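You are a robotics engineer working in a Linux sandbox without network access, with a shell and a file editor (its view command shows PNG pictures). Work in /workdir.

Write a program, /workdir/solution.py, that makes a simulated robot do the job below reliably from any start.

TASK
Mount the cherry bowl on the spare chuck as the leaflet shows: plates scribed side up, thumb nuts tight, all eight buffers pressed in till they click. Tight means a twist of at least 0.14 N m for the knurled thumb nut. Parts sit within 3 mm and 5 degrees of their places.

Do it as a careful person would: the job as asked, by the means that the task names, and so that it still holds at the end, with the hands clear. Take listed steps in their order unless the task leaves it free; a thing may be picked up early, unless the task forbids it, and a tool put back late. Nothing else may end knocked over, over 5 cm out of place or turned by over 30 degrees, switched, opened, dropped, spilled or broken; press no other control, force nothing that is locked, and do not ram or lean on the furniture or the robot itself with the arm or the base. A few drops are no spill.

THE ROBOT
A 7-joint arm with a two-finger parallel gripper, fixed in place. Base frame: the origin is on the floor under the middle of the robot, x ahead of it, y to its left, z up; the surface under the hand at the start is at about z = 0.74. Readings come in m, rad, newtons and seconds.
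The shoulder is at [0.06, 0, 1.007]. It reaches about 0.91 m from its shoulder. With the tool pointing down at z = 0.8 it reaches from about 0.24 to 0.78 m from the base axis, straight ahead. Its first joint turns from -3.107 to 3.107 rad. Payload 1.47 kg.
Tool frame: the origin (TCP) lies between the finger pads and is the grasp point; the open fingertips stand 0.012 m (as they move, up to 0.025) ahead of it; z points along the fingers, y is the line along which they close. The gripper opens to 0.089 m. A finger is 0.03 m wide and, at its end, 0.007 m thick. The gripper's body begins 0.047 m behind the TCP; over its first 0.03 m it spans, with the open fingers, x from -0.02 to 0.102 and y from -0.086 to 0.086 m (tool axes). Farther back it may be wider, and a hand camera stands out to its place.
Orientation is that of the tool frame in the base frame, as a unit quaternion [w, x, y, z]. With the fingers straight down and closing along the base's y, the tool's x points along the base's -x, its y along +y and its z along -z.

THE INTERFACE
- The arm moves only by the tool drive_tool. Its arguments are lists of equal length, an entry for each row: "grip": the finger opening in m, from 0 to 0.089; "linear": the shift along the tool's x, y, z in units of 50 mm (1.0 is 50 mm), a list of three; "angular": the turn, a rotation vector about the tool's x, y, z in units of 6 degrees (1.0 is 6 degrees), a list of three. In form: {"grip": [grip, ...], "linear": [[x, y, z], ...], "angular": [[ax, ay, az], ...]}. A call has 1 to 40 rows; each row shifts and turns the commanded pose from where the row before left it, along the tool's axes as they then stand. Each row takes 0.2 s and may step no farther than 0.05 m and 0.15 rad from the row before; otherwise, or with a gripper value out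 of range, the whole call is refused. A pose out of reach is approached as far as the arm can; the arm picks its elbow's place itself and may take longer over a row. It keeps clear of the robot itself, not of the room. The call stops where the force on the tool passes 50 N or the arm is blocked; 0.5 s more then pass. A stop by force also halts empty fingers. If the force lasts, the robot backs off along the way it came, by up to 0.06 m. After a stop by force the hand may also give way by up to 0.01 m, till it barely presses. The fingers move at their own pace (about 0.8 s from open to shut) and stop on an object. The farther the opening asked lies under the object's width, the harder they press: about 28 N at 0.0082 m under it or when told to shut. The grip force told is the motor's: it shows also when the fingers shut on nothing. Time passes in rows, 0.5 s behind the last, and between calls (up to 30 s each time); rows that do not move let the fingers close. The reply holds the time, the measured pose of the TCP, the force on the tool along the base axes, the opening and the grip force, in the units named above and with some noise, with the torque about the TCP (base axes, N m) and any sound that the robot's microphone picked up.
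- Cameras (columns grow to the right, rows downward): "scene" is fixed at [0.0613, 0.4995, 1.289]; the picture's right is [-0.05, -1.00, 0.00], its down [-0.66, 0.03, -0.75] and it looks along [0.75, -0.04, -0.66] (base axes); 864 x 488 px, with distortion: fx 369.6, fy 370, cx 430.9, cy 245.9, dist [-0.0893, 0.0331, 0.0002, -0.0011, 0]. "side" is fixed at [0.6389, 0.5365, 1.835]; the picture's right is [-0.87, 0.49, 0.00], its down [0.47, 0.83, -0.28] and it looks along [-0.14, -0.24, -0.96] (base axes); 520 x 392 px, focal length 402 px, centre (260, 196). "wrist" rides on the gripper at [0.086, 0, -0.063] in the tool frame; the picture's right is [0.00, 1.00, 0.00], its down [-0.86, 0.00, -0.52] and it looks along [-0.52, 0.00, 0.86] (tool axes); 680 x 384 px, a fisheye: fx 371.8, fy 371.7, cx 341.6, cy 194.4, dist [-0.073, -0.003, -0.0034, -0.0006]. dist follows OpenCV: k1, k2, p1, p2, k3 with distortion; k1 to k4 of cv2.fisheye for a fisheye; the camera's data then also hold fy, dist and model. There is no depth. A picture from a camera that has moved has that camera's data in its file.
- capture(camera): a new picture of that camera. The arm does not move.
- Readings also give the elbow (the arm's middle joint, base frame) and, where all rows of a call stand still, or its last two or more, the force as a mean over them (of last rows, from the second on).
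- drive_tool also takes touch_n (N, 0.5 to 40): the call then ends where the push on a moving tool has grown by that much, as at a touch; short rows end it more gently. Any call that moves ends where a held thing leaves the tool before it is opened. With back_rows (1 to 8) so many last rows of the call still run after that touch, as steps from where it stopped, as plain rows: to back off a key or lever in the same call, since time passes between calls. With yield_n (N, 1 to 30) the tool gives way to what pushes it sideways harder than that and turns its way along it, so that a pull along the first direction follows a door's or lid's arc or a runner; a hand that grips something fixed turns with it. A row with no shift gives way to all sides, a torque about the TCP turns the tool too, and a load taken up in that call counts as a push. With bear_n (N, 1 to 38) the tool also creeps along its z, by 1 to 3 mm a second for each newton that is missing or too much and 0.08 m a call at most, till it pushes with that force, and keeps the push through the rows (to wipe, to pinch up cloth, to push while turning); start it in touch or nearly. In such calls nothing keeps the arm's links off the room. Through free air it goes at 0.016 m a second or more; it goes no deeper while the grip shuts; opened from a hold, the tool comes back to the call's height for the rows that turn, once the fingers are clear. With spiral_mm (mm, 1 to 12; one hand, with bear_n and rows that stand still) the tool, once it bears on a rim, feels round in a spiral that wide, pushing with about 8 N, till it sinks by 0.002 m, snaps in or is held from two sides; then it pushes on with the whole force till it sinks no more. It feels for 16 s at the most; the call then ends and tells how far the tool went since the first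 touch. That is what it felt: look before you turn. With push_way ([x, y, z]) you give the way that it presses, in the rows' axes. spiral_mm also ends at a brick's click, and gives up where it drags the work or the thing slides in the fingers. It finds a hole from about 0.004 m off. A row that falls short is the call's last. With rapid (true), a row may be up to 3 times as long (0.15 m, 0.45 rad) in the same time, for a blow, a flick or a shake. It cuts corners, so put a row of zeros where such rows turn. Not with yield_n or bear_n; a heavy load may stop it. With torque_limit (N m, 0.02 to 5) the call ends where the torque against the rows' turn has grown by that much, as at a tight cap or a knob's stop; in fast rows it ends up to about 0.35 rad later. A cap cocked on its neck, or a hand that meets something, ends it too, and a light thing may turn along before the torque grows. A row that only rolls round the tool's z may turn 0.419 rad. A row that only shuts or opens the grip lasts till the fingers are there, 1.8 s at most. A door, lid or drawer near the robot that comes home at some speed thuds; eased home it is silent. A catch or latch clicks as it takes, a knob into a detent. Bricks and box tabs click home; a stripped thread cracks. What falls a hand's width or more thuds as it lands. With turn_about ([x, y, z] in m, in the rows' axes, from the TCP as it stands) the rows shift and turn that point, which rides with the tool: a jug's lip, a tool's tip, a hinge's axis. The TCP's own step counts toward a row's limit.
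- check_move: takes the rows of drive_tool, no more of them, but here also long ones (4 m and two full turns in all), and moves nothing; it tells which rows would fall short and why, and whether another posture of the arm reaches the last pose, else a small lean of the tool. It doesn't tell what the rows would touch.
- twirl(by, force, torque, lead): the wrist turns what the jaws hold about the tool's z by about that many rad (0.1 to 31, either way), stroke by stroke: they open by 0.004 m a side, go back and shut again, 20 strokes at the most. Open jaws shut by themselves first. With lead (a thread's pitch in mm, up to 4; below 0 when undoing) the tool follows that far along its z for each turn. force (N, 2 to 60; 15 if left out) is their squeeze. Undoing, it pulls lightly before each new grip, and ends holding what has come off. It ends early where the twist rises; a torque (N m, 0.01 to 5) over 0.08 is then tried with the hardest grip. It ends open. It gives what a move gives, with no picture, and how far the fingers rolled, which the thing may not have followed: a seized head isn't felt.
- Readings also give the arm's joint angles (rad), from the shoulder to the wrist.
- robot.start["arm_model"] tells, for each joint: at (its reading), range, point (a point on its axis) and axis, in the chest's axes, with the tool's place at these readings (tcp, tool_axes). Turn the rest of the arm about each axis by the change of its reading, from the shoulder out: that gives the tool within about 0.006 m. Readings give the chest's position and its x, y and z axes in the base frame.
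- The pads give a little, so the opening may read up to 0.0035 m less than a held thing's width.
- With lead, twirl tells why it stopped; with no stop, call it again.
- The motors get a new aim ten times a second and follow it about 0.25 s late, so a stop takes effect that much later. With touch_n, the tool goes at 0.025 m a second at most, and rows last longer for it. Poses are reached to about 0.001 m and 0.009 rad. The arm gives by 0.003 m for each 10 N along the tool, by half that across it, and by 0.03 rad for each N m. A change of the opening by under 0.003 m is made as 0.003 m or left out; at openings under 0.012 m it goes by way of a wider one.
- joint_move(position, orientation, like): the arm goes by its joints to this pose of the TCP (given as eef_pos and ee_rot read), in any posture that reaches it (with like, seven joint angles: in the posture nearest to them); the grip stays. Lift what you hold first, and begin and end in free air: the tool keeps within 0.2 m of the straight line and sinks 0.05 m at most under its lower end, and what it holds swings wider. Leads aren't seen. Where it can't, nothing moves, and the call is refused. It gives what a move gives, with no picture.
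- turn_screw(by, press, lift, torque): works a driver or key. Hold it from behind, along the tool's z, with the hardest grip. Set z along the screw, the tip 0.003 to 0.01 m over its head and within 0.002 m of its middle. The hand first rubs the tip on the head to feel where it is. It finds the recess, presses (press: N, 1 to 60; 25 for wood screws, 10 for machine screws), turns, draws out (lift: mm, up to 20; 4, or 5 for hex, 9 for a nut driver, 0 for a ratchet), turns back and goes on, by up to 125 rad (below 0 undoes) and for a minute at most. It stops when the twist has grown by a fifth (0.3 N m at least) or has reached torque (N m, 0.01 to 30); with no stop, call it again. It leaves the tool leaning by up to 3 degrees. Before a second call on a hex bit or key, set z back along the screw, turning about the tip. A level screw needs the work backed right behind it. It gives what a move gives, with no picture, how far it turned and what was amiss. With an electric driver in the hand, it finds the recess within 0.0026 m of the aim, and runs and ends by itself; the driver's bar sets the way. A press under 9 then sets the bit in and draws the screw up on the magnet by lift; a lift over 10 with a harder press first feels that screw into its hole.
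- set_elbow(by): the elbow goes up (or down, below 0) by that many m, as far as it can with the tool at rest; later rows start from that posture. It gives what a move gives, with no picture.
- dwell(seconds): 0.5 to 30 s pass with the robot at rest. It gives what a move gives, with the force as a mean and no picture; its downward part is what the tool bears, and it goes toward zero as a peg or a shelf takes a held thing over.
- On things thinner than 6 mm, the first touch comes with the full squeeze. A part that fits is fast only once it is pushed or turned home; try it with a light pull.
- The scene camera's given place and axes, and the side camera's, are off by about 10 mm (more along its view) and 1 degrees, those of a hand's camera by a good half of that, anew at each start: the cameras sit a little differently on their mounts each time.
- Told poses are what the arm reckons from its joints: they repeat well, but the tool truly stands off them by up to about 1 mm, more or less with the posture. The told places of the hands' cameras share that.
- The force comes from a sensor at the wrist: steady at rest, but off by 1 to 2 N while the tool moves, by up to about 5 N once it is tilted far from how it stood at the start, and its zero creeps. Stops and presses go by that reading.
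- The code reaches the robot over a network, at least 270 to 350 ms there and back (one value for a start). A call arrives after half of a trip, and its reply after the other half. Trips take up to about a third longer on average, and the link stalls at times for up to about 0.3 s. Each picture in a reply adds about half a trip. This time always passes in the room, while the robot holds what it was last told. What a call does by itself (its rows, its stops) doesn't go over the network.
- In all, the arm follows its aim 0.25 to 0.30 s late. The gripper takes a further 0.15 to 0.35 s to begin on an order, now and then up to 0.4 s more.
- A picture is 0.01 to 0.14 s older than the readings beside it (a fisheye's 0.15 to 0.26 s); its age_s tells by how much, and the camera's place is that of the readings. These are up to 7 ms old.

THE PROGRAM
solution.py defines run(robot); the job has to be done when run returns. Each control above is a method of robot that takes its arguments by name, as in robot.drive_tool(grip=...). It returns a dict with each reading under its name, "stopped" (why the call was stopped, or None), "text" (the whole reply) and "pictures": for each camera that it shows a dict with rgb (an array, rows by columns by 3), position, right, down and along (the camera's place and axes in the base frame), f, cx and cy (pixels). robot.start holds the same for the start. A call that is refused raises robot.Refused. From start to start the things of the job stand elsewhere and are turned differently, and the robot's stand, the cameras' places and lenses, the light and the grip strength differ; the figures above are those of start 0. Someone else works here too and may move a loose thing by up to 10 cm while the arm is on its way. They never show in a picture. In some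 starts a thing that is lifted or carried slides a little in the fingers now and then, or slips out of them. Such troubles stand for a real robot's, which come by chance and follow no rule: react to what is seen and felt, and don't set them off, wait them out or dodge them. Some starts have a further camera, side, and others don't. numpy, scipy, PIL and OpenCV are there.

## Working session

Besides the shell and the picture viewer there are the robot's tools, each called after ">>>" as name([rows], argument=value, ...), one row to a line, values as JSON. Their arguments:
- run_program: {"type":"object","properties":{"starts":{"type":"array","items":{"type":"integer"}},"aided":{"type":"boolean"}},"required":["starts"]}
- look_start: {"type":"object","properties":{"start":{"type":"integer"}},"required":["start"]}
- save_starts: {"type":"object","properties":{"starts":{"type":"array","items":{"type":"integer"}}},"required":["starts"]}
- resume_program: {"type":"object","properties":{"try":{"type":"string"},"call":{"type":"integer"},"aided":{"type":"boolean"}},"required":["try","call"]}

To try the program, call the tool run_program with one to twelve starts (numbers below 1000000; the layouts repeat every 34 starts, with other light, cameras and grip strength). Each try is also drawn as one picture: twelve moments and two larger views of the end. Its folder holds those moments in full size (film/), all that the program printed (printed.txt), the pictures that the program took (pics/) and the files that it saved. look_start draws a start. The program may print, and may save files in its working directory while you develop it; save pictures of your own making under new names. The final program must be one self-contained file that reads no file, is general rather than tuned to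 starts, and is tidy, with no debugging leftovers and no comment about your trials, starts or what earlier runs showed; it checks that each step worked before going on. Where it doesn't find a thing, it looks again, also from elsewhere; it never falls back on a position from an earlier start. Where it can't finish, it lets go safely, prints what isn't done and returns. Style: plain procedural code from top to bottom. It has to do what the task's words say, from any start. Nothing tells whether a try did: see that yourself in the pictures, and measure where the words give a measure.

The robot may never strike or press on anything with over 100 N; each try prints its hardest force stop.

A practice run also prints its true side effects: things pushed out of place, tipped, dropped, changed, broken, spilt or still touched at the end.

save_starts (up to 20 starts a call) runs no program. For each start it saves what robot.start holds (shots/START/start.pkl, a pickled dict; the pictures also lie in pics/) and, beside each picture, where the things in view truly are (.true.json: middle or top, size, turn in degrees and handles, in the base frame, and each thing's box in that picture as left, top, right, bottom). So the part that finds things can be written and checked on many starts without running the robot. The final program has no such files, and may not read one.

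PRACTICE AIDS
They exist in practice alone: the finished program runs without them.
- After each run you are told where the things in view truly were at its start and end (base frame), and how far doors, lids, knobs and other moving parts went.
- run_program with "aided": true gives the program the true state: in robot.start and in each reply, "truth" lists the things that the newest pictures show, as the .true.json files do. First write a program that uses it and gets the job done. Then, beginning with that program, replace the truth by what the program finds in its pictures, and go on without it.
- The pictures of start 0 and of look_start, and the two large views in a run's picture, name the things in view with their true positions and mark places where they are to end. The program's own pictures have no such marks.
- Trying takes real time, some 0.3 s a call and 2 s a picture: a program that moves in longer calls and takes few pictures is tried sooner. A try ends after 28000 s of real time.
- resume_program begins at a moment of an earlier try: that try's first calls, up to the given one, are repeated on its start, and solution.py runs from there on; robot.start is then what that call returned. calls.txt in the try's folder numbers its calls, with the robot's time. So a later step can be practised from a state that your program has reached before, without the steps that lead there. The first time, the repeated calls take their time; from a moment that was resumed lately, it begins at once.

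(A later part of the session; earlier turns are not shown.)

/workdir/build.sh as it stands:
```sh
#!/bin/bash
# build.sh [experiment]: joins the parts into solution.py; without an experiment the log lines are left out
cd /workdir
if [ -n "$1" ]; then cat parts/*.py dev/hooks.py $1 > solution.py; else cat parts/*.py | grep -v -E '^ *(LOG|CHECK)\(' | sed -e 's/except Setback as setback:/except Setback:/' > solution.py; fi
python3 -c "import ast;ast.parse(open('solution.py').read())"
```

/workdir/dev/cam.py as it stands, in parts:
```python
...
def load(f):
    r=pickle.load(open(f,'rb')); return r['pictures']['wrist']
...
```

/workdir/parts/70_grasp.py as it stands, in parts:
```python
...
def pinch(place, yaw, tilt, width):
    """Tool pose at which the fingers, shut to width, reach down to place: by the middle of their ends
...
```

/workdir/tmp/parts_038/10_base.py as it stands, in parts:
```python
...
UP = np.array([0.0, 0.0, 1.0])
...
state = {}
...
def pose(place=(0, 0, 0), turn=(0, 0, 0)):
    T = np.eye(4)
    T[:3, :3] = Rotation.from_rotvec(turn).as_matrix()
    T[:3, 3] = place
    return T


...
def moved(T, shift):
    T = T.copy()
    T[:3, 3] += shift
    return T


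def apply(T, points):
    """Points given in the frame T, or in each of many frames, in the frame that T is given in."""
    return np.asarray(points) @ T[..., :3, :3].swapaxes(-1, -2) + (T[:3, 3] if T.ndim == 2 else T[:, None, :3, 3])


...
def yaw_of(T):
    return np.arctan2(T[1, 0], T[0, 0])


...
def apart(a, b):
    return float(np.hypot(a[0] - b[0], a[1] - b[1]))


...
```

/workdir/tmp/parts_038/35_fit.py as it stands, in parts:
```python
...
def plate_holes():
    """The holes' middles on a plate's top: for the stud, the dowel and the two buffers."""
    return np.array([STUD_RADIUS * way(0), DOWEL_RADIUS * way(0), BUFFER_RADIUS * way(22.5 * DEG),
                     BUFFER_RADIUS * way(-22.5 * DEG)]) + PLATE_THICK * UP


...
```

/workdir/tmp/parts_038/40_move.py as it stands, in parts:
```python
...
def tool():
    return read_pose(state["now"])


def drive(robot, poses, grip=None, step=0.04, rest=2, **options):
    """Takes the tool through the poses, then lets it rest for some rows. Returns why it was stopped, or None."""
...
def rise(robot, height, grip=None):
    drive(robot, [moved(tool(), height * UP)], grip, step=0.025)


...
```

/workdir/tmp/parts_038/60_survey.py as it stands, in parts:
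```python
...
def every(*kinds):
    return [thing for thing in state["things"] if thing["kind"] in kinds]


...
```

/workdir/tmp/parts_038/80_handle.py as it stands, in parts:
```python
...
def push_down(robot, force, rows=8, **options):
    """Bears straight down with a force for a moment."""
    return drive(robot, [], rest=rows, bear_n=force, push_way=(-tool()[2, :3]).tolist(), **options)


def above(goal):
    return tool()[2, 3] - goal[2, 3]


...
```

>>> run_program(starts=[117,140,141,142])

```text
start 117: the program ran to its end; ended at 1892 s after 1071 calls; force stops 0; side effects: none; picture: runs/039_start117/film.png
truly, at the start (base frame, m): quarter plate middle [0.398, 0.106, 0.746], turned 37.0 degrees; quarter plate middle [0.377, 0.406, 0.746], turned 157.0 degrees; quarter plate middle [0.508, 0.255, 0.746], turned 86.0 degrees; quarter plate middle [0.558, 0.412, 0.746], turned 180.0 degrees; padded support plug middle [0.609, -0.145, 0.775], turned 86.0 degrees; upturned cherry bowl middle [0.35, -0.085, 0.769], turned -83.0 degrees; knurled thumb nut middle [0.607, 0.268, 0.747], turned 90.0 degrees; knurled thumb nut middle [0.494, 0.111, 0.747], turned -92.0 degrees; knurled thumb nut middle [0.375, 0.215, 0.747], turned -146.0 degrees; knurled thumb nut middle [0.536, 0.088, 0.747], turned 158.0 degrees; rubber buffer middle [0.424, -0.074, 0.749], turned -6.0 degrees; rubber buffer middle [0.775, -0.309, 0.749], turned 76.0 degrees; rubber buffer middle [0.637, -0.061, 0.749], turned 72.0 degrees; rubber buffer middle [0.553, -0.391, 0.749], turned 41.0 degrees; rubber buffer middle [0.381, -0.208, 0.749], turned -11.0 degrees; rubber buffer middle [0.454, -0.347, 0.749], turned -11.0 degrees
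truly, at the end (base frame, m): quarter plate middle [0.505, 0.015, 0.812], turned 91.0 degrees; quarter plate middle [0.377, 0.406, 0.746], turned 157.0 degrees; quarter plate middle [0.508, 0.255, 0.746], turned 86.0 degrees; quarter plate middle [0.558, 0.412, 0.746], turned 180.0 degrees; padded support plug middle [0.609, -0.145, 0.775], turned 86.0 degrees; upturned cherry bowl middle [0.349, -0.239, 0.769], turned -107.0 degrees; knurled thumb nut middle [0.607, 0.268, 0.747], turned 90.0 degrees; knurled thumb nut middle [0.494, 0.111, 0.747], turned -92.0 degrees; knurled thumb nut middle [0.375, 0.215, 0.747], turned -146.0 degrees; knurled thumb nut middle [0.505, 0.003, 0.825], turned 85.0 degrees; rubber buffer middle [0.344, -0.367, 0.749], turned -50.0 degrees; rubber buffer middle [0.775, -0.309, 0.749], turned 76.0 degrees; rubber buffer middle [0.637, -0.061, 0.749], turned 72.0 degrees; rubber buffer middle [0.553, -0.391, 0.749], turned 41.0 degrees; rubber buffer middle [0.378, -0.222, 0.749], turned -102.0 degrees; rubber buffer middle [0.454, -0.347, 0.749], turned -11.0 degrees

start 140: the program ran to its end; ended at 1910 s after 1083 calls; force stops 0; side effects: none; picture: runs/039_start140/film.png
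truly, at the start (base frame, m): quarter plate middle [0.458, 0.324, 0.746], turned 94.0 degrees; quarter plate middle [0.615, 0.332, 0.746], turned -103.0 degrees; quarter plate middle [0.477, 0.613, 0.746], turned -93.0 degrees; quarter plate middle [0.635, 0.43, 0.746], turned 94.0 degrees; padded support plug middle [0.352, 0.307, 0.775], turned -94.0 degrees; upturned cherry bowl middle [0.452, -0.062, 0.769], turned -51.0 degrees; knurled thumb nut middle [0.404, 0.404, 0.747], turned -179.0 degrees; knurled thumb nut middle [0.445, 0.444, 0.747], turned 109.0 degrees; knurled thumb nut middle [0.511, 0.422, 0.747], turned 106.0 degrees; knurled thumb nut middle [0.715, 0.519, 0.747], turned 30.0 degrees; rubber buffer middle [0.602, 0.217, 0.75], turned 42.0 degrees; rubber buffer middle [0.543, -0.186, 0.749], turned 165.0 degrees; rubber buffer middle [0.378, 0.148, 0.749], turned -180.0 degrees; rubber buffer middle [0.665, 0.063, 0.749], turned -155.0 degrees; rubber buffer middle [0.427, 0.13, 0.749], turned -55.0 degrees; rubber buffer middle [0.677, 0.155, 0.749], turned 2.0 degrees
truly, at the end (base frame, m): quarter plate middle [0.458, 0.324, 0.746], turned 94.0 degrees; quarter plate middle [0.555, 0.215, 0.812], turned 91.0 degrees; quarter plate middle [0.477, 0.613, 0.746], turned -93.0 degrees; quarter plate middle [0.635, 0.43, 0.746], turned 94.0 degrees; padded support plug middle [0.352, 0.307, 0.775], turned -94.0 degrees; upturned cherry bowl middle [0.452, -0.062, 0.769], turned -51.0 degrees; knurled thumb nut middle [0.404, 0.404, 0.747], turned -179.0 degrees; knurled thumb nut middle [0.445, 0.444, 0.747], turned 109.0 degrees; knurled thumb nut middle [0.555, 0.203, 0.825], turned 12.0 degrees; knurled thumb nut middle [0.715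, 0.519, 0.747], turned 30.0 degrees; rubber buffer middle [0.407, 0.208, 0.749], turned -170.0 degrees; rubber buffer middle [0.543, -0.186, 0.749], turned 165.0 degrees; rubber buffer middle [0.378, 0.148, 0.749], turned -180.0 degrees; rubber buffer middle [0.665, 0.063, 0.749], turned -155.0 degrees; rubber buffer middle [0.427, 0.13, 0.749], turned -55.0 degrees; rubber buffer middle [0.469, -0.233, 0.749], turned -50.0 degrees

start 141: the program ran to its end; ended at 1996 s after 1079 calls; force stops 0; side effects: none; picture: runs/039_start141/film.png
truly, at the start (base frame, m): quarter plate middle [0.431, 0.343, 0.746], turned 113.0 degrees; quarter plate middle [0.341, -0.083, 0.746], turned 103.0 degrees; quarter plate middle [0.32, 0.164, 0.746], turned 143.0 degrees; quarter plate middle [0.518, 0.13, 0.746], turned 4.0 degrees; padded support plug middle [0.448, 0.061, 0.775], turned 151.0 degrees; upturned cherry bowl middle [0.449, -0.415, 0.769], turned 49.0 degrees; knurled thumb nut middle [0.612, 0.206, 0.747], turned 129.0 degrees; knurled thumb nut middle [0.581, 0.304, 0.747], turned -140.0 degrees; knurled thumb nut middle [0.504, 0.033, 0.747], turned 59.0 degrees; knurled thumb nut middle [0.532, 0.252, 0.747], turned 166.0 degrees; rubber buffer middle [0.606, -0.461, 0.749], turned -72.0 degrees; rubber buffer middle [0.602, -0.171, 0.749], turned -90.0 degrees; rubber buffer middle [0.654, -0.037, 0.749], turned 67.0 degrees; rubber buffer middle [0.487, -0.208, 0.749], turned 126.0 degrees; rubber buffer middle [0.599, -0.023, 0.749], turned 102.0 degrees; rubber buffer middle [0.719, -0.287, 0.749], turned 1.0 degrees
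truly, at the end (base frame, m): quarter plate middle [0.431, 0.343, 0.746], turned 113.0 degrees; quarter plate middle [0.453, -0.088, 0.812], turned 180.0 degrees; quarter plate middle [0.32, 0.164, 0.746], turned 143.0 degrees; quarter plate middle [0.518, 0.13, 0.746], turned 4.0 degrees; padded support plug middle [0.448, 0.061, 0.775], turned 151.0 degrees; upturned cherry bowl middle [0.449, -0.415, 0.769], turned 49.0 degrees; knurled thumb nut middle [0.465, -0.087, 0.825], turned 15.0 degrees; knurled thumb nut middle [0.581, 0.304, 0.747], turned -140.0 degrees; knurled thumb nut middle [0.448, 0.228, 0.747], turned 85.0 degrees; knurled thumb nut middle [0.532, 0.252, 0.747], turned 166.0 degrees; rubber buffer middle [0.606, -0.461, 0.749], turned -72.0 degrees; rubber buffer middle [0.602, -0.171, 0.749], turned -90.0 degrees; rubber buffer middle [0.654, -0.037, 0.749], turned 67.0 degrees; rubber buffer middle [0.389, -0.28, 0.749], turned 10.0 degrees; rubber buffer middle [0.597, 0.051, 0.749], turned 30.0 degrees; rubber buffer middle [0.719, -0.287, 0.749], turned 1.0 degrees

start 142: the program ran to its end; ended at 1905 s after 1093 calls; force stops 0; side effects: none; picture: runs/039_start142/film.png
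truly, at the start (base frame, m): quarter plate middle [0.4, 0.223, 0.746], turned 85.0 degrees; quarter plate middle [0.581, 0.15, 0.746], turned 83.0 degrees; quarter plate middle [0.346, -0.046, 0.746], turned -29.0 degrees; quarter plate middle [0.487, 0.375, 0.746], turned 148.0 degrees; padded support plug middle [0.52, 0.075, 0.775], turned -96.0 degrees; upturned cherry bowl middle [0.405, -0.37, 0.769], turned 79.0 degrees; knurled thumb nut middle [0.579, 0.051, 0.747], turned -12.0 degrees; knurled thumb nut middle [0.587, 0.257, 0.747], turned -134.0 degrees; knurled thumb nut middle [0.626, -0.038, 0.747], turned -167.0 degrees; knurled thumb nut middle [0.297, 0.286, 0.747], turned 21.0 degrees; rubber buffer middle [0.379, -0.146, 0.749], turned 176.0 degrees; rubber buffer middle [0.405, -0.219, 0.749], turned -24.0 degrees; rubber buffer middle [0.522, -0.177, 0.749], turned -142.0 degrees; rubber buffer middle [0.463, -0.239, 0.749], turned 163.0 degrees; rubber buffer middle [0.635, -0.106, 0.749], turned -172.0 degrees; rubber buffer middle [0.467, -0.121, 0.749], turned -21.0 degrees
truly, at the end (base frame, m): quarter plate middle [0.4, 0.223, 0.746], turned 85.0 degrees; quarter plate middle [0.581, 0.15, 0.746], turned 83.0 degrees; quarter plate middle [0.453, -0.038, 0.812], turned 179.0 degrees; quarter plate middle [0.487, 0.375, 0.746], turned 148.0 degrees; padded support plug middle [0.476, 0.145, 0.775], turned -81.0 degrees; upturned cherry bowl middle [0.405, -0.37, 0.769], turned 79.0 degrees; knurled thumb nut middle [0.626, 0.084, 0.747], turned 2.0 degrees; knurled thumb nut middle [0.587, 0.257, 0.747], turned -134.0 degrees; knurled thumb nut middle [0.465, -0.037, 0.825], turned 150.0 degrees; knurled thumb nut middle [0.297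, 0.286, 0.747], turned 21.0 degrees; rubber buffer middle [0.379, -0.146, 0.749], turned 176.0 degrees; rubber buffer middle [0.405, -0.219, 0.749], turned -24.0 degrees; rubber buffer middle [0.522, -0.177, 0.749], turned -142.0 degrees; rubber buffer middle [0.463, -0.239, 0.749], turned 163.0 degrees; rubber buffer middle [0.635, -0.106, 0.749], turned -172.0 degrees; rubber buffer middle [0.479, -0.274, 0.749], turned 100.0 degrees
```

```bash
cd /workdir; for d in runs/039*; do echo $d; grep "NOTE undo" $d/log.txt | cut -d' ' -f5- | sed -e 's/stopped: the twist at the wrist rose to the torque asked for/ROSE/' | cut -c1-260; grep -h heard $d/log.txt | sed -e 's/.*heard/heard/' | cut -c1-60; done
```

```text
runs/039_start117
None 27.7 [-0.03, -0.05, -0.07, -0.08, -0.09, -0.14, -0.16, -0.15, -0.17, -0.17] 
0.22 28.1 [0.02, -0.03, 0.0, -0.05, -0.04, -0.04, -0.09, -0.1, -0.12, -0.11] fingers rolled: 1.937 | strokes: 3 | ROSE
0.22 27.9 [0.0, -0.02, -0.05, -0.05, -0.04, -0.05, -0.08, -0.08, -0.09, -0.08] fingers rolled: 1.92 | strokes: 3 | ROSE
0.3 28.3 [-0.03, -0.07, -0.08, -0.09, -0.1, -0.15, -0.08, -0.14, -0.13, -0.16] fingers rolled: 12.217 | strokes: 11
0.3 28.2 [0.01, 0.02, 0.03, -0.0, -0.01, 0.03, 0.04, 0.03, 0.02, 0.03] fingers rolled: 1.937 | strokes: 4 | ROSE
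0.3 28.0 [-0.01, -0.02, 0.02, -0.0, -0.01, -0.0, 0.01, 0.03, 0.04, 0.04] fingers rolled: 2.827 | strokes: 3 | stopped: it turns too hard, or the strokes slip, at about 0.28 N m
0.4 27.6 [-0.03, -0.04, -0.04, 0.01, -0.0, 0.01, -0.0, -0.0, -0.06, -0.09] fingers rolled: 4.433 | strokes: 4 | ROSE
0.55 28.0 [0.04, 0.06, 0.08, 0.05, 0.05, 0.12, 0.13, 0.04, 0.16, 0.13] fingers rolled: 13.439 | strokes: 9
runs/039_start140
None 28.1 [-0.01, -0.06, -0.08, -0.11, -0.12, -0.09, -0.13, -0.07, -0.1, -0.14] 
0.22 27.8 [0.03, -0.05, -0.06, -0.08, -0.1, -0.14, -0.17, -0.11, -0.18, -0.18] fingers rolled: 1.937 | strokes: 3 | ROSE
0.22 28.0 [-0.02, -0.04, -0.05, -0.05, -0.06, -0.06, -0.06, -0.07, -0.06, -0.05] fingers rolled: 1.955 | strokes: 3 | ROSE
0.3 27.9 [-0.0, -0.01, -0.0, 0.02, -0.03, 0.02, 0.01, 0.05, 0.05, -0.02] fingers rolled: 3.089 | strokes: 4 | ROSE
0.3 27.5 [-0.04, -0.06, -0.08, -0.1, -0.1, -0.12, -0.12, -0.14, -0.14, -0.14] fingers rolled: 7.487 | strokes: 9
0.3 28.1 [-0.02, -0.02, -0.02, -0.03, -0.02, -0.01, -0.01, -0.02, -0.03, -0.03] fingers rolled: 7.051 | strokes: 7 | ROSE
0.4 27.6 [-0.01, -0.01, 0.01, -0.03, -0.01, -0.02, 0.02, -0.01, 0.05, 0.06] fingers rolled: 2.548 | strokes: 3 | stopped: it turns too hard, or the strokes slip, at about 0.33 N m
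0.55 27.7 [-0.03, 0.0, -0.02, 0.02, 0.0, 0.01, 0.04, 0.04, 0.05, 0.05] fingers rolled: 8.884 | strokes: 7 | stopped: it turns too hard, or the strokes slip, at about 0.53 N m
runs/039_start141
None 27.8 [-0.02, -0.02, -0.0, -0.05, -0.02, -0.01, -0.01, 0.02, -0.01, 0.0] 
0.22 27.8 [-0.01, -0.06, -0.08, -0.09, -0.07, -0.13, -0.1, -0.12, -0.07, -0.07] fingers rolled: 1.868 | strokes: 3 | ROSE
0.22 27.5 [0.01, -0.03, -0.08, -0.04, -0.06, -0.1, -0.11, -0.1, -0.12, -0.14] fingers rolled: 1.937 | strokes: 3 | ROSE
0.3 27.3 [0.0, 0.01, 0.02, 0.01, 0.03, 0.03, 0.05, 0.04, 0.05, 0.05] fingers rolled: 1.885 | strokes: 4 | ROSE
0.3 27.7 [-0.03, -0.03, -0.07, -0.06, -0.11, -0.14, -0.12, -0.15, -0.17, -0.17] fingers rolled: 1.484 | strokes: 3 | ROSE
0.3 28.0 [0.04, 0.05, 0.01, -0.01, 0.05, 0.05, -0.01, -0.03, -0.03, -0.07] fingers rolled: 10.664 | strokes: 9
0.4 27.7 [-0.01, -0.0, -0.03, -0.02, -0.06, -0.08, -0.11, -0.13, -0.12, -0.16] fingers rolled: 9.407 | strokes: 6 | stopped: it turns too hard, or the strokes slip, at about 0.30 N m
0.55 27.8 [-0.02, -0.04, 0.04, -0.01, -0.01, 0.04, 0.03, -0.01, -0.08, -0.04] fingers rolled: 18.85 | strokes: 7
runs/039_start142
None 28.2 [-0.04, -0.07, -0.08, -0.09, -0.11, -0.12, -0.11, -0.14, -0.13, -0.17] 
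0.22 27.9 [0.03, 0.06, -0.01, -0.01, 0.03, -0.01, 0.01, 0.02, -0.02, -0.04] fingers rolled: 1.92 | strokes: 3 | ROSE
0.22 28.2 [-0.02, -0.05, -0.09, -0.13, -0.13, -0.15, -0.14, -0.16, -0.15, -0.15] fingers rolled: 1.955 | strokes: 3 | ROSE
0.3 27.9 [-0.02, -0.06, -0.05, -0.07, -0.06, -0.09, -0.08, -0.06, -0.05, -0.07] fingers rolled: 12.374 | strokes: 11
0.3 27.4 [-0.06, -0.04, -0.07, -0.11, -0.13, -0.1, -0.12, -0.11, -0.11, -0.1] fingers rolled: 1.885 | strokes: 3 | ROSE
0.3 27.9 [-0.02, -0.01, -0.05, -0.07, -0.03, -0.08, -0.11, -0.13, -0.11, -0.11] fingers rolled: 1.937 | strokes: 3 | ROSE
0.4 27.6 [-0.02, 0.0, 0.01, 0.0, 0.04, 0.04, 0.04, 0.05, 0.07, 0.04] fingers rolled: 2.391 | strokes: 3 | stopped: it turns too hard, or the strokes slip, at about 0.36 N m
0.55 27.7 [-0.03, -0.01, 0.0, 0.05, 0.03, 0.04, 0.02, 0.06, 0.06, 0.03] fingers rolled: 2.129 | strokes: 3 | stopped: it turns too hard, or the strokes slip, at about 0.30 N m
```

```bash
cd /workdir; for d in runs/039*141 runs/039*142; do echo $d; grep -B3 "NOTE undo" $d/log.txt | grep -v "^--" | awk 'NR%4==1||NR%4==3||NR%4==0' | sed -e 's/stopped: the twist at the wrist rose to the torque asked for/ROSE/' -e "s/{'by[^}]*}//" -e 's/  */ /g' | cut -c1-210; done
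```

```text
runs/039_start141
475 #112 drive 3 {'touch_n': 4} [0.4649, -0.0874, 0.8454] F [0.1, 0.1, 0.3] M [-0.02, 0.03, -0.01] gap 0.0355 0.0 q [-0.1, 0.0, -0.1, 2.4, -0.0, 0.7, 1.2] 
480 #114 drive 3 [0.4652, -0.0874, 0.8455] F [0.1, 0.2, 0.8] M [0.05, -0.17, -0.03] gap 0.0211 27.8 q [-0.1, 0.0, -0.1, 2.4, -0.0, 0.7, 1.2] 
605 #114 NOTE undo None 27.8 [-0.02, -0.02, -0.0, -0.05, -0.02, -0.01, -0.01, 0.02, -0.01, 0.0] 
628 #117 twirl 0 [0.4652, -0.0873, 0.8451] F [0.4, 0.3, -0.2] M [-0.05, 0.07, -0.02] gap 0.0326 0.1 q [-0.1, 0.0, -0.1, 2.4, -0.0, 0.7, 0.3] ['fingers rolled: 1.868', 'strokes: 3', 'ROSE']
646 #119 drive 3 [0.4652, -0.0874, 0.8451] F [0.6, 0.1, -0.1] M [-0.16, 0.15, -0.03] gap 0.0211 27.8 q [-0.1, 0.0, -0.1, 2.4, -0.0, 0.7, 0.3] 
771 #119 NOTE undo 0.22 27.8 [-0.01, -0.06, -0.08, -0.09, -0.07, -0.13, -0.1, -0.12, -0.07, -0.07] fingers rolled: 1.868 | strokes: 3 | ROSE
802 #122 twirl 0 [0.4657, -0.0871, 0.8455] F [0.6, 0.3, 0.0] M [-0.06, 0.1, -0.02] gap 0.0329 0.1 q [-0.1, 0.0, -0.1, 2.4, -0.0, 0.7, -0.7] ['fingers rolled: 1.937', 'strokes: 3', 'ROSE']
820 #124 drive 3 [0.4657, -0.0871, 0.8455] F [0.6, 0.2, -0.2] M [-0.15, 0.1, 0.08] gap 0.0215 27.5 q [-0.1, 0.0, -0.1, 2.4, -0.0, 0.7, -0.7] 
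945 #124 NOTE undo 0.22 27.5 [0.01, -0.03, -0.08, -0.04, -0.06, -0.1, -0.11, -0.1, -0.12, -0.14] fingers rolled: 1.937 | strokes: 3 | ROSE
986 #127 twirl 0 [0.4654, -0.0871, 0.8458] F [0.4, -0.2, 0.2] M [0.01, 0.06, -0.03] gap 0.0329 0.0 q [-0.1, 0.0, -0.1, 2.4, 0.0, 0.7, -1.5] ['fingers rolled: 1.885', 'strokes: 4', 'ROSE']
1013 #129 drive 3 [0.4654, -0.0871, 0.8458] F [-0.1, -0.1, 0.3] M [-0.04, -0.08, -0.05] gap 0.0218 27.3 q [-0.1, 0.0, -0.1, 2.4, 0.0, 0.7, -1.5] 
1140 #129 NOTE undo 0.3 27.3 [0.0, 0.01, 0.02, 0.01, 0.03, 0.03, 0.05, 0.04, 0.05, 0.05] fingers rolled: 1.885 | strokes: 4 | ROSE
1177 #132 twirl 0 [0.4654, -0.0872, 0.8459] F [0.1, -0.1, -0.1] M [0.0, 0.02, -0.03] gap 0.0329 0.0 q [-0.1, 0.0, -0.1, 2.4, 0.0, 0.7, -0.7] ['fingers rolled: 1.484', 'strokes: 3', 'ROSE']
1194 #134 drive 3 [0.4654, -0.0872, 0.8459] F [-0.1, -0.3, 0.1] M [-0.02, 0.02, 0.0] gap 0.0215 27.7 q [-0.1, 0.0, -0.1, 2.4, 0.0, 0.7, -0.7] 
1319 #134 NOTE undo 0.3 27.7 [-0.03, -0.03, -0.07, -0.06, -0.11, -0.14, -0.12, -0.15, -0.17, -0.17] fingers rolled: 1.484 | strokes: 3 | ROSE
1358 #137 twirl 0 [0.4654, -0.0872, 0.8453] F [0.3, -0.1, 0.3] M [0.0, 0.06, -0.02] gap 0.0329 0.1 q [-0.1, 0.0, -0.1, 2.4, 0.0, 0.7, 3.1] ['fingers rolled: 10.664', 'strokes: 9']
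1422 #139 drive 3 [0.4654, -0.0872, 0.8453] F [0.3, -0.5, 0.2] M [-0.05, 0.07, -0.07] gap 0.0218 28.0 q [-0.1, 0.0, -0.1, 2.4, 0.0, 0.7, 3.1] 
1549 #139 NOTE undo 0.3 28.0 [0.04, 0.05, 0.01, -0.01, 0.05, 0.05, -0.01, -0.03, -0.03, -0.07] fingers rolled: 10.664 | strokes: 9
1580 #142 twirl 0 [0.4653, -0.0874, 0.8435] F [0.7, 0.0, -0.2] M [0.0, 0.12, -0.02] gap 0.0326 0.1 q [-0.1, 0.0, -0.1, 2.4, -0.0, 0.7, 1.6] ['fingers rolled: 9.407', 'strokes: 6', 'stopped: it turns too hard, o
1633 #144 drive 3 [0.4653, -0.0874, 0.8435] F [-0.1, 0.1, 0.8] M [-0.01, 0.23, 0.0] gap 0.0215 27.7 q [-0.1, 0.0, -0.1, 2.4, -0.0, 0.7, 1.6] 
1758 #144 NOTE undo 0.4 27.7 [-0.01, -0.0, -0.03, -0.02, -0.06, -0.08, -0.11, -0.13, -0.12, -0.16] fingers rolled: 9.407 | strokes: 6 | stopped: it turns too hard, or the strokes slip, at about 0.30 N m
1789 #147 twirl 0 [0.465, -0.0874, 0.8439] F [0.2, 0.2, -0.2] M [-0.06, 0.05, -0.04] gap 0.0326 0.1 q [-0.1, 0.0, -0.1, 2.4, -0.0, 0.7, 2.6] ['fingers rolled: 18.85', 'strokes: 7']
1858 #149 drive 3 [0.465, -0.0874, 0.8439] F [0.3, 0.2, 0.1] M [-0.2, 0.05, -0.04] gap 0.0215 27.8 q [-0.1, 0.0, -0.1, 2.4, -0.0, 0.7, 2.6] 
1982 #149 NOTE undo 0.55 27.8 [-0.02, -0.04, 0.04, -0.01, -0.01, 0.04, 0.03, -0.01, -0.08, -0.04] fingers rolled: 18.85 | strokes: 7
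runs/039_start142
514 #126 drive 4 {'touch_n': 4} [0.4647, -0.0369, 0.8465] F [-1.0, -0.4, -0.1] M [0.06, -0.16, 0.02] gap 0.0356 0.0 q [-0.1, -0.0, -0.0, 2.5, 0.0, 0.7, 0.8] 
519 #128 drive 3 [0.4646, -0.037, 0.8467] F [-1.9, -1.0, 0.1] M [0.05, -0.24, 0.0] gap 0.0216 28.2 q [-0.1, -0.0, -0.0, 2.5, 0.0, 0.7, 0.8] 
642 #128 NOTE undo None 28.2 [-0.04, -0.07, -0.08, -0.09, -0.11, -0.12, -0.11, -0.14, -0.13, -0.17] 
664 #131 twirl 0 [0.4646, -0.0373, 0.8466] F [-1.3, -0.2, 0.1] M [0.05, -0.21, 0.02] gap 0.0325 0.1 q [-0.0, -0.0, -0.1, 2.5, 0.0, 0.7, -0.3] ['fingers rolled: 1.92', 'strokes: 3', 'ROSE']
681 #133 drive 3 [0.4646, -0.0373, 0.8466] F [-1.3, -0.6, 0.1] M [0.03, -0.19, -0.08] gap 0.0213 27.9 q [-0.0, -0.0, -0.1, 2.5, 0.0, 0.7, -0.3] 
803 #133 NOTE undo 0.22 27.9 [0.03, 0.06, -0.01, -0.01, 0.03, -0.01, 0.01, 0.02, -0.02, -0.04] fingers rolled: 1.92 | strokes: 3 | ROSE
825 #136 twirl 0 [0.4647, -0.0379, 0.8464] F [-1.1, -0.7, 0.3] M [0.12, -0.18, 0.02] gap 0.0325 0.1 q [-0.0, -0.0, -0.1, 2.5, 0.0, 0.7, -1.3] ['fingers rolled: 1.955', 'strokes: 3', 'ROSE']
842 #138 drive 3 [0.4647, -0.0379, 0.8464] F [-1.0, -0.9, 0.3] M [0.06, -0.15, 0.07] gap 0.0216 28.2 q [-0.0, -0.0, -0.1, 2.5, 0.0, 0.7, -1.3] 
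966 #138 NOTE undo 0.22 28.2 [-0.02, -0.05, -0.09, -0.13, -0.13, -0.15, -0.14, -0.16, -0.15, -0.15] fingers rolled: 1.955 | strokes: 3 | ROSE
1002 #141 twirl 0 [0.4652, -0.0376, 0.8449] F [-0.9, -0.6, 0.6] M [0.1, -0.16, 0.02] gap 0.0325 0.1 q [-0.1, -0.0, -0.0, 2.4, 0.0, 0.7, 1.3] ['fingers rolled: 12.374', 'strokes: 11']
1085 #143 drive 3 [0.4652, -0.0376, 0.8449] F [-1.6, -0.5, 1.6] M [0.09, 0.04, 0.06] gap 0.0213 27.9 q [-0.1, -0.0, -0.0, 2.4, 0.0, 0.7, 1.3] 
1209 #143 NOTE undo 0.3 27.9 [-0.02, -0.06, -0.05, -0.07, -0.06, -0.09, -0.08, -0.06, -0.05, -0.07] fingers rolled: 12.374 | strokes: 11
1232 #146 twirl 0 [0.4651, -0.0374, 0.8436] F [-0.8, -0.8, 0.6] M [0.13, -0.13, 0.02] gap 0.0325 0.0 q [-0.0, -0.0, -0.0, 2.4, 0.0, 0.7, 0.3] ['fingers rolled: 1.885', 'strokes: 3', 'ROSE']
1249 #148 drive 3 [0.4651, -0.0374, 0.8436] F [-0.7, -0.5, 0.5] M [-0.07, -0.05, 0.05] gap 0.0216 27.4 q [-0.0, -0.0, -0.0, 2.4, 0.0, 0.7, 0.3] 
1372 #148 NOTE undo 0.3 27.4 [-0.06, -0.04, -0.07, -0.11, -0.13, -0.1, -0.12, -0.11, -0.11, -0.1] fingers rolled: 1.885 | strokes: 3 | ROSE
1395 #151 twirl 0 [0.4648, -0.0375, 0.8434] F [-0.7, -0.9, 0.7] M [0.15, -0.11, 0.03] gap 0.0325 0.0 q [-0.0, -0.0, -0.0, 2.4, 0.0, 0.7, -0.8] ['fingers rolled: 1.937', 'strokes: 3', 'ROSE']
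1413 #153 drive 3 [0.4648, -0.0375, 0.8435] F [-0.8, -0.7, 0.7] M [-0.03, -0.15, 0.06] gap 0.0216 27.9 q [-0.0, -0.0, -0.0, 2.4, 0.0, 0.7, -0.8] 
1536 #153 NOTE undo 0.3 27.9 [-0.02, -0.01, -0.05, -0.07, -0.03, -0.08, -0.11, -0.13, -0.11, -0.11] fingers rolled: 1.937 | strokes: 3 | ROSE
1576 #156 twirl 0 [0.4646, -0.0367, 0.8431] F [-0.6, -1.0, 0.3] M [0.15, -0.1, 0.02] gap 0.0328 0.0 q [-0.1, -0.0, -0.0, 2.4, 0.0, 0.7, 1.2] ['fingers rolled: 2.391', 'strokes: 3', 'stopped: it turns too hard, 
1596 #158 drive 3 [0.4647, -0.0367, 0.8431] F [-0.5, -1.0, 0.4] M [0.19, -0.25, 0.03] gap 0.0221 27.6 q [-0.1, -0.0, -0.0, 2.4, 0.0, 0.7, 1.2] 
1719 #158 NOTE undo 0.4 27.6 [-0.02, 0.0, 0.01, 0.0, 0.04, 0.04, 0.04, 0.05, 0.07, 0.04] fingers rolled: 2.391 | strokes: 3 | stopped: it turns too hard, or the strokes slip, at about 0.36 N m
1749 #161 twirl 0 [0.465, -0.0368, 0.8431] F [-0.9, -0.5, -0.1] M [0.08, -0.15, 0.02] gap 0.0328 0.1 q [-0.1, -0.0, -0.0, 2.4, 0.0, 0.7, 2.0] ['fingers rolled: 2.129', 'strokes: 3', 'stopped: it turns too hard,
1769 #163 drive 3 [0.465, -0.0369, 0.8431] F [-0.9, -0.6, 0.3] M [0.14, 0.03, -0.01] gap 0.0221 27.7 q [-0.1, -0.0, -0.0, 2.4, 0.0, 0.7, 2.0] 
1892 #163 NOTE undo 0.55 27.7 [-0.03, -0.01, 0.0, 0.05, 0.03, 0.04, 0.02, 0.06, 0.06, 0.03] fingers rolled: 2.129 | strokes: 3 | stopped: it turns too hard, or the strokes slip, at about 0.30 N m
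```

```bash
cd /workdir; sed -n 104,116p runs/039_start141/calls.txt | cut -c1-200; ./LL 039_start141 100 113; python3 - <<'E'
import json,glob
f=sorted(glob.glob('/workdir/shots/*/pics/*wrist*.true.json')+glob.glob('/workdir/shots/*/pics/*scene*.true.json'))[0]
d=json.load(open(f)); print(f); print(str(d)[:700])
E
```

```text
104 312.1 s drive_tool
105 314.6 s drive_tool
106 374.9 s twirl
107 435.2 s twirl
108 471.6 s twirl
109 473.2 s drive_tool
110 474.9 s drive_tool
111 475.3 s capture
112 478.5 s drive_tool
113 480.0 s drive_tool
114 481.6 s drive_tool
115 482.6 s drive_tool
116 483.8 s drive_tool
296 #100 drive 6 {'touch_n': 20} [0.612, 0.2063, 0.7882] F [0.0, 0.1, 0.1] gap 0.0218 27.7 
299 #100 route 23 2.2698
299 #101 drive 30 [0.4645, -0.0877, 0.8639] F [0.2, 0.1, -0.3] gap 0.0218 28.2 
308 #102 snap 30
308 #102 grip nut [0.3707, -0.0, -0.6699] [0.0, 0.0, -0.0] 0.8378
308 #103 drive 4 [0.4657, -0.0868, 0.8617] F [0.0, 0.2, -0.1] gap 0.0218 28.1 
310 #104 drive 9 {'touch_n': 4} [0.4654, -0.0867, 0.8522] F [0.4, 0.0, 0.4] gap 0.0218 27.9 ["stopped in row 6 TOUCH]
312 #104 touch [-0.0456, 0.19, 6.7713]
312 #105 drive 8 {'bear_n': 5, 'yield_n': 1.5} [0.4654, -0.0867, 0.8521] F [-0.3, 0.1, 5.5] gap 0.0218 28.1 
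315 #105 bear [-0.0456, 0.19, 6.6713]
315 #106 twirl 0 {'by': 24, 'force': 15, 'torque': 0.22, 'lead': 1.0} [0.4652, -0.0873, 0.8498] F [0.0, 0.4, 0.4] gap 0.0329 0.0 ['fingers rolled: 16.406', 'strokes: 6']
375 #107 twirl 0 {'by': 24, 'force': 15, 'torque': 0.22, 'lead': 1.0} [0.4652, -0.087, 0.8464] F [0.2, -0.1, 0.1] gap 0.0337 0.0 ['fingers rolled: 15.708', 'strokes: 6']
435 #108 twirl 0 {'by': 24, 'force': 15, 'torque': 0.22, 'lead': 1.0} [0.4651, -0.087, 0.8454] F [0.0, 0.3, 0.1] gap 0.0326 0.0 ['fingers rolled: 5.637', 'strokes: 4', 'stopped: the twist at the wrist
472 #108 nut [-0.3456, -0.11, -0.0287]
472 #109 drive 1 [0.4651, -0.087, 0.8454] F [0.1, 0.2, 0.4] gap 0.0355 0.2 
473 #110 drive 4 [0.4649, -0.0871, 0.8854] F [-0.3, 0.0, -0.4] gap 0.0355 0.0 
475 #111 snap 31
475 #111 seated nut [-0.1197, 0.0505, 0.4436] [-0.0, -0.0, -0.0] 0.6818
475 #112 drive 3 {'touch_n': 4} [0.4649, -0.0874, 0.8454] F [0.1, 0.1, 0.3] gap 0.0355 0.0 
478 #113 drive 1 [0.4652, -0.0874, 0.8455] F [-0.5, 0.3, 1.4] gap 0.0211 28.2 
/workdir/shots/0/pics/000_scene.true.json
{'time_s': 0.0, 'things': [{'name': 'quarter plate', 'centre': [0.447, 0.365, 0.746], 'size': [0.064, 0.118, 0.012], 'yaw': -171.0, 'tilt': 0, 'foot_top_z': [0.74, 0.752], 'box': [463, 311, 528, 348]}, {'name': 'quarter plate', 'centre': [0.621, 0.415, 0.746], 'size': [0.064, 0.118, 0.012], 'yaw': 91.0, 'tilt': 0, 'foot_top_z': [0.74, 0.752], 'box': [441, 242, 473, 285]}, {'name': 'quarter plate', 'centre': [0.382, 0.524, 0.746], 'size': [0.064, 0.118, 0.012], 'yaw': 170.0, 'tilt': 0, 'foot_top_z': [0.74, 0.752], 'box': [366, 347, 439, 387]}, {'name': 'quarter plate', 'centre': [0.616, 0.629, 0.746], 'size': [0.064, 0.118, 0.012], 'yaw': -44.0, 'tilt': 0, 'foot_top_z': [0.74, 0.752], 'box': 
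```

```bash
cd /workdir; cat > solution.py <<'E'
import numpy as np
def run(robot):
    at = np.array(robot.start["eef_pos"])
    def yaw():
        r = robot.capture(camera="wrist")
        c = [t for t in r["truth"] if "nut" in t["name"] and np.hypot(*(np.array(t["centre"])[:2] - at[:2])) < 0.01]
        return (c[0]["yaw"], c[0]["centre"][2]) if c else None
    def turn(a, grip=0, rest=2):
        return robot.drive_tool(grip=[grip] * (1 + rest), linear=[[0, 0, 0]] * (1 + rest), angular=[[0, 0, a / np.radians(6)]] + [[0, 0, 0]] * rest)
    def mom(n, grip=0):
        return round(float(np.mean([turn(0, grip, 1)["moment"][2] for _ in range(n)])), 2)
    print("left", yaw(), "open", mom(8, 0.035))
    turn(0, 0, 0); r = turn(0)
    print("gripped", yaw(), mom(8), r["finger_gap"])
    for j in range(10):
        r = turn(-0.06); print("back", round(np.degrees(0.06 * (j + 1))), r["moment"][2], mom(3), yaw(), r["finger_gap"])
    for j in range(20):
        r = turn(0.06); print("fwd", round(np.degrees(0.6 - 0.06 * (j + 1))), r["moment"][2], mom(3), yaw(), r["finger_gap"])
    turn(0, 0.035, 0); print("open", yaw(), mom(8, 0.035))
    for t in (0.1, 0.14, 0.18, 0.22, 0.22, 0.22, 0.26, 0.3):
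        robot.twirl(by=-1.0, force=40, lead=-1); a = yaw()
        r = robot.twirl(by=12, force=15, torque=t, lead=1)
        print("twirl", t, a, yaw(), r["text"][r["text"].index("fingers rolled"):].replace("\n", " ")[:110])
E
```

```text
(no output)
```

>>> resume_program(try="039_start141", call=112, aided=true)

```text
start 141: the program ran to its end; ended at 949 s after 212 calls; force stops 0; side effects: none; picture: runs/040_start141/film.png
truly, at the start (base frame, m): quarter plate middle [0.431, 0.343, 0.746], turned 113.0 degrees; quarter plate middle [0.341, -0.083, 0.746], turned 103.0 degrees; quarter plate middle [0.32, 0.164, 0.746], turned 143.0 degrees; quarter plate middle [0.518, 0.13, 0.746], turned 4.0 degrees; padded support plug middle [0.448, 0.061, 0.775], turned 151.0 degrees; upturned cherry bowl middle [0.449, -0.415, 0.769], turned 49.0 degrees; knurled thumb nut middle [0.612, 0.206, 0.747], turned 129.0 degrees; knurled thumb nut middle [0.581, 0.304, 0.747], turned -140.0 degrees; knurled thumb nut middle [0.504, 0.033, 0.747], turned 59.0 degrees; knurled thumb nut middle [0.532, 0.252, 0.747], turned 166.0 degrees; rubber buffer middle [0.606, -0.461, 0.749], turned -72.0 degrees; rubber buffer middle [0.602, -0.171, 0.749], turned -90.0 degrees; rubber buffer middle [0.654, -0.037, 0.749], turned 67.0 degrees; rubber buffer middle [0.487, -0.208, 0.749], turned 126.0 degrees; rubber buffer middle [0.599, -0.023, 0.749], turned 102.0 degrees; rubber buffer middle [0.719, -0.287, 0.749], turned 1.0 degrees
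truly, at the end (base frame, m): quarter plate middle [0.431, 0.343, 0.746], turned 113.0 degrees; quarter plate middle [0.452, -0.088, 0.812], turned 180.0 degrees; quarter plate middle [0.32, 0.164, 0.746], turned 143.0 degrees; quarter plate middle [0.518, 0.13, 0.746], turned 4.0 degrees; padded support plug middle [0.448, 0.061, 0.775], turned 151.0 degrees; upturned cherry bowl middle [0.449, -0.415, 0.769], turned 49.0 degrees; knurled thumb nut middle [0.465, -0.087, 0.825], turned 78.0 degrees; knurled thumb nut middle [0.581, 0.304, 0.747], turned -140.0 degrees; knurled thumb nut middle [0.448, 0.228, 0.747], turned 85.0 degrees; knurled thumb nut middle [0.532, 0.252, 0.747], turned 166.0 degrees; rubber buffer middle [0.606, -0.461, 0.749], turned -72.0 degrees; rubber buffer middle [0.602, -0.171, 0.749], turned -90.0 degrees; rubber buffer middle [0.654, -0.037, 0.749], turned 67.0 degrees; rubber buffer middle [0.389, -0.28, 0.749], turned 10.0 degrees; rubber buffer middle [0.597, 0.051, 0.749], turned 30.0 degrees; rubber buffer middle [0.719, -0.287, 0.749], turned 1.0 degrees
left (83.0, 0.825) open -0.0
gripped (83.0, 0.825) -0.03 0.0211
back 3 -0.08 -0.08 (85.0, 0.825) 0.0211
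back 7 -0.03 -0.0 (89.0, 0.825) 0.0211
back 10 -0.03 -0.02 (92.0, 0.825) 0.0211
back 14 -0.03 -0.02 (95.0, 0.825) 0.0211
back 17 -0.01 -0.0 (99.0, 0.825) 0.0211
back 21 -0.03 -0.02 (102.0, 0.825) 0.0211
back 24 0.02 -0.01 (106.0, 0.825) 0.0211
back 28 -0.02 -0.02 (109.0, 0.825) 0.0211
back 31 -0.02 -0.02 (113.0, 0.825) 0.0211
back 34 -0.03 -0.02 (116.0, 0.825) 0.0211
fwd 31 -0.02 -0.02 (113.0, 0.825) 0.0211
fwd 28 0.0 -0.01 (110.0, 0.825) 0.0211
fwd 24 -0.01 -0.01 (106.0, 0.825) 0.0211
fwd 21 -0.01 -0.01 (103.0, 0.825) 0.0211
fwd 17 0.0 -0.01 (99.0, 0.825) 0.0211
fwd 14 -0.01 -0.01 (96.0, 0.825) 0.0211
fwd 10 0.0 -0.01 (93.0, 0.825) 0.0211
fwd 7 0.06 -0.05 (89.0, 0.825) 0.0211
fwd 3 0.03 0.01 (86.0, 0.825) 0.0211
fwd 0 0.09 0.02 (84.0, 0.825) 0.0211
fwd -3 0.21 0.05 (82.0, 0.825) 0.0211
fwd -7 0.26 0.12 (80.0, 0.825) 0.0215
fwd -10 0.23 0.07 (79.0, 0.825) 0.0215
fwd -14 0.21 0.05 (79.0, 0.825) 0.0218
fwd -17 0.18 0.04 (79.0, 0.825) 0.0218
fwd -21 0.11 -0.01 (79.0, 0.825) 0.0218
fwd -24 0.1 -0.03 (79.0, 0.825) 0.0218
fwd -28 0.07 -0.03 (79.0, 0.825) 0.0215
fwd -31 0.1 -0.01 (79.0, 0.825) 0.0215
fwd -34 0.2 0.03 (79.0, 0.825) 0.0211
open (79.0, 0.825) -0.01
twirl 0.1 (134.0, 0.825) (82.0, 0.825) fingers rolled: 0.716 strokes: 2 stopped: the twist at the wrist rose to the torque asked for
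twirl 0.14 (138.0, 0.825) (85.0, 0.825) fingers rolled: 0.698 strokes: 2 stopped: the twist at the wrist rose to the torque asked for
twirl 0.18 (142.0, 0.825) (81.0, 0.825) fingers rolled: 0.716 strokes: 2 stopped: the twist at the wrist rose to the torque asked for
twirl 0.22 (138.0, 0.825) (81.0, 0.825) fingers rolled: 0.716 strokes: 2 stopped: the twist at the wrist rose to the torque asked for
twirl 0.22 (141.0, 0.825) (81.0, 0.825) fingers rolled: 1.065 strokes: 2 stopped: the twist at the wrist rose to the torque asked for
twirl 0.22 (136.0, 0.825) (81.0, 0.825) fingers rolled: 0.716 strokes: 2 stopped: the twist at the wrist rose to the torque asked for
twirl 0.26 (137.0, 0.825) (79.0, 0.825) fingers rolled: 0.716 strokes: 2 stopped: the twist at the wrist rose to the torque asked for
twirl 0.3 (132.0, 0.825) (78.0, 0.825) fingers rolled: 0.716 strokes: 2 stopped: the twist at the wrist rose to the torque asked for
```

```bash
cd /workdir; cat > solution.py <<'E'
import numpy as np
def run(robot):
    at = np.array(robot.start["eef_pos"])
    def yaw():
        r = robot.capture(camera="wrist")
        c = [t for t in r["truth"] if "nut" in t["name"] and np.hypot(*(np.array(t["centre"])[:2] - at[:2])) < 0.01]
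        return c[0]["yaw"] if c else None
    def turn(a, grip=0, rest=0, n=1, **k):
        return robot.drive_tool(grip=[grip] * (n + rest), linear=[[0, 0, 0]] * (n + rest), angular=[[0, 0, a / n / np.radians(6)]] * n + [[0, 0, 0]] * rest, **k)
    for steps, n, total in ((6, 1, 0.78), (6, 1, 0.78), (6, 1, 0.78), (6, 2, 0.78), (6, 2, 0.78), (9, 1, 0.78), (9, 1, 0.78), (1, 6, 0.78), (1, 6, 0.78)):
        robot.twirl(by=-1.0, force=40, lead=-1)
        r = robot.twirl(by=12, force=15, torque=0.22, lead=1); a = yaw(); q = r["joint angles"][6]
        turn(float(np.clip(0.5 - q, -1.6, 1.6)), 0.0355, 2, 12)
        zero = [turn(0, 0.0355, 1)["moment"][2] for _ in range(4)]
        turn(0, 0); r = turn(0, 0, 1)
        ms = [turn(total / steps, 0, 0, n)["moment"][2] for _ in range(steps)]
        b = yaw(); turn(0, 0.0355)
        print(steps, n, "q", q, "yaw", a, b, yaw(), "zero", zero, "gap", r["finger_gap"], "ms", ms)
    for t in (0.3, 0.3, 0.5, 0.5, 0.5):
        robot.twirl(by=-1.0, force=40, lead=-1)
        r = robot.twirl(by=12, force=15, torque=0.22, lead=1); a = yaw()
        r = robot.twirl(by=0.8, force=60, torque=t, lead=1)
        print("twirl", t, a, yaw(), r["text"][r["text"].index("fingers rolled"):].replace("\n", " ")[:120])
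E
```

```text
(no output)
```

>>> resume_program(try="039_start141", call=112, aided=true)

```text
start 141: the program ran to its end; ended at 1176 s after 192 calls; force stops 0; side effects: none; picture: runs/041_start141/film.png
truly, at the start (base frame, m): quarter plate middle [0.431, 0.343, 0.746], turned 113.0 degrees; quarter plate middle [0.341, -0.083, 0.746], turned 103.0 degrees; quarter plate middle [0.32, 0.164, 0.746], turned 143.0 degrees; quarter plate middle [0.518, 0.13, 0.746], turned 4.0 degrees; padded support plug middle [0.448, 0.061, 0.775], turned 151.0 degrees; upturned cherry bowl middle [0.449, -0.415, 0.769], turned 49.0 degrees; knurled thumb nut middle [0.612, 0.206, 0.747], turned 129.0 degrees; knurled thumb nut middle [0.581, 0.304, 0.747], turned -140.0 degrees; knurled thumb nut middle [0.504, 0.033, 0.747], turned 59.0 degrees; knurled thumb nut middle [0.532, 0.252, 0.747], turned 166.0 degrees; rubber buffer middle [0.606, -0.461, 0.749], turned -72.0 degrees; rubber buffer middle [0.602, -0.171, 0.749], turned -90.0 degrees; rubber buffer middle [0.654, -0.037, 0.749], turned 67.0 degrees; rubber buffer middle [0.487, -0.208, 0.749], turned 126.0 degrees; rubber buffer middle [0.599, -0.023, 0.749], turned 102.0 degrees; rubber buffer middle [0.719, -0.287, 0.749], turned 1.0 degrees
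truly, at the end (base frame, m): quarter plate middle [0.431, 0.343, 0.746], turned 113.0 degrees; quarter plate middle [0.453, -0.088, 0.812], turned 180.0 degrees; quarter plate middle [0.32, 0.164, 0.746], turned 143.0 degrees; quarter plate middle [0.518, 0.13, 0.746], turned 4.0 degrees; padded support plug middle [0.448, 0.061, 0.775], turned 151.0 degrees; upturned cherry bowl middle [0.449, -0.415, 0.769], turned 49.0 degrees; knurled thumb nut middle [0.465, -0.087, 0.825], turned 26.0 degrees; knurled thumb nut middle [0.581, 0.304, 0.747], turned -140.0 degrees; knurled thumb nut middle [0.448, 0.228, 0.747], turned 85.0 degrees; knurled thumb nut middle [0.532, 0.252, 0.747], turned 166.0 degrees; rubber buffer middle [0.606, -0.461, 0.749], turned -72.0 degrees; rubber buffer middle [0.602, -0.171, 0.749], turned -90.0 degrees; rubber buffer middle [0.654, -0.037, 0.749], turned 67.0 degrees; rubber buffer middle [0.389, -0.28, 0.749], turned 10.0 degrees; rubber buffer middle [0.597, 0.051, 0.749], turned 30.0 degrees; rubber buffer middle [0.719, -0.287, 0.749], turned 1.0 degrees
6 1 q 0.22 yaw 80.0 79.0 79.0 zero [-0.01, -0.02, 0.0, -0.01] gap 0.0218 ms [0.09, 0.19, 0.25, 0.17, 0.11, 0.15]
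6 1 q 0.278 yaw 80.0 79.0 79.0 zero [0.0, -0.01, 0.0, -0.01] gap 0.0218 ms [0.09, 0.14, 0.25, 0.18, 0.1, 0.15]
6 1 q 0.236 yaw 80.0 79.0 79.0 zero [-0.02, -0.02, -0.02, -0.02] gap 0.0218 ms [0.09, 0.2, 0.26, 0.18, 0.09, 0.15]
6 2 q 0.253 yaw 80.0 79.0 79.0 zero [-0.01, -0.01, -0.02, -0.02] gap 0.0218 ms [0.09, 0.19, 0.26, 0.18, 0.09, 0.13]
6 2 q 0.202 yaw 81.0 79.0 79.0 zero [-0.01, -0.01, -0.01, -0.02] gap 0.0218 ms [0.08, 0.18, 0.23, 0.15, 0.11, 0.14]
9 1 q 0.314 yaw 78.0 75.0 75.0 zero [-0.02, -0.01, -0.02, -0.02] gap 0.0218 ms [0.15, 0.07, 0.14, 0.22, 0.25, 0.16, 0.14, 0.06, 0.05]
9 1 q 2.423 yaw 47.0 47.0 47.0 zero [-0.02, -0.02, -0.02, -0.02] gap 0.0211 ms [0.25, 0.22, 0.17, 0.11, 0.05, 0.2, 0.27, 0.23, 0.18]
1 6 q 0.719 yaw 55.0 53.0 53.0 zero [-0.02, -0.02, -0.02, -0.02] gap 0.0215 ms [0.22]
1 6 q 1.241 yaw 26.0 26.0 26.0 zero [-0.01, -0.01, -0.01, -0.01] gap 0.0215 ms [0.25]
twirl 0.3 27.0 27.0 fingers rolled: 0.803 strokes: 2
twirl 0.3 25.0 24.0 fingers rolled: 0.803 strokes: 1
twirl 0.5 25.0 25.0 fingers rolled: 0.803 strokes: 1
twirl 0.5 25.0 25.0 fingers rolled: 0.803 strokes: 1
twirl 0.5 26.0 26.0 fingers rolled: 0.803 strokes: 1
```

```bash
cd /workdir; cat > dev/nut3.py <<'E'
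def run(robot):
    d = _pk.load(open("/workdir/runs/039_start141/v031.pkl", "rb")); state.update(d["state"]); state["now"] = robot.start
    home = tool()
    def yaw():
        r = robot.capture(camera="wrist")
        c = [t for t in r["truth"] if "nut" in t["name"] and apart(t["centre"], home[:3, 3]) < 0.01]
        return c[0]["yaw"] if c else None
    def tighten(name):
        a = yaw(); start = tool()
        drive(robot, [], 0, rest=1); drive(robot, [], rest=1)
        ms = []
        for _ in range(6):
            drive(robot, [tool() @ pose(turn=(0, 0, 0.13))], rest=0); ms.append(state["now"]["moment"][2])
        drive(robot, [], 0.0355, rest=1); b = yaw()
        drive(robot, [home])
        print(name, a, b, ms)
    for j in range(5): tighten("again")
    plate = [p for p in every("plate") if p["seat"] is not None][0]
    for rep in range(2):
        for hole in (2, 3):
            rise(robot, 0.04)
            goal = pinch(apply(plate["T"], plate_holes()[hole] * [0.9, 0.9, 1]), yaw_of(home), 0, 0)
            drive(robot, [moved(goal, 0.03 * UP)], 0); drive(robot, [moved(goal, -0.003 * UP)], step=0.003, touch_n=3)
            push_down(robot, 38, 12); print("pressed", state["now"]["contact_force"], above(goal))
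            rise(robot, 0.04); drive(robot, [moved(home, 0.04 * UP)], 0.0355); drive(robot, [home], step=0.01)
            tighten("after press")
    for j in range(8):
        state["now"] = robot.twirl(by=-1.0, force=40, lead=-1); a = yaw()
        state["now"] = robot.twirl(by=12, force=15, torque=0.22, lead=1)
        print("cycle", a, yaw(), state["now"]["eef_pos"], state["now"]["contact_force"])
        drive(robot, [home], 0.0355); tighten("hand")
E
./build.sh dev/nut3.py
```

```text
(no output)
```

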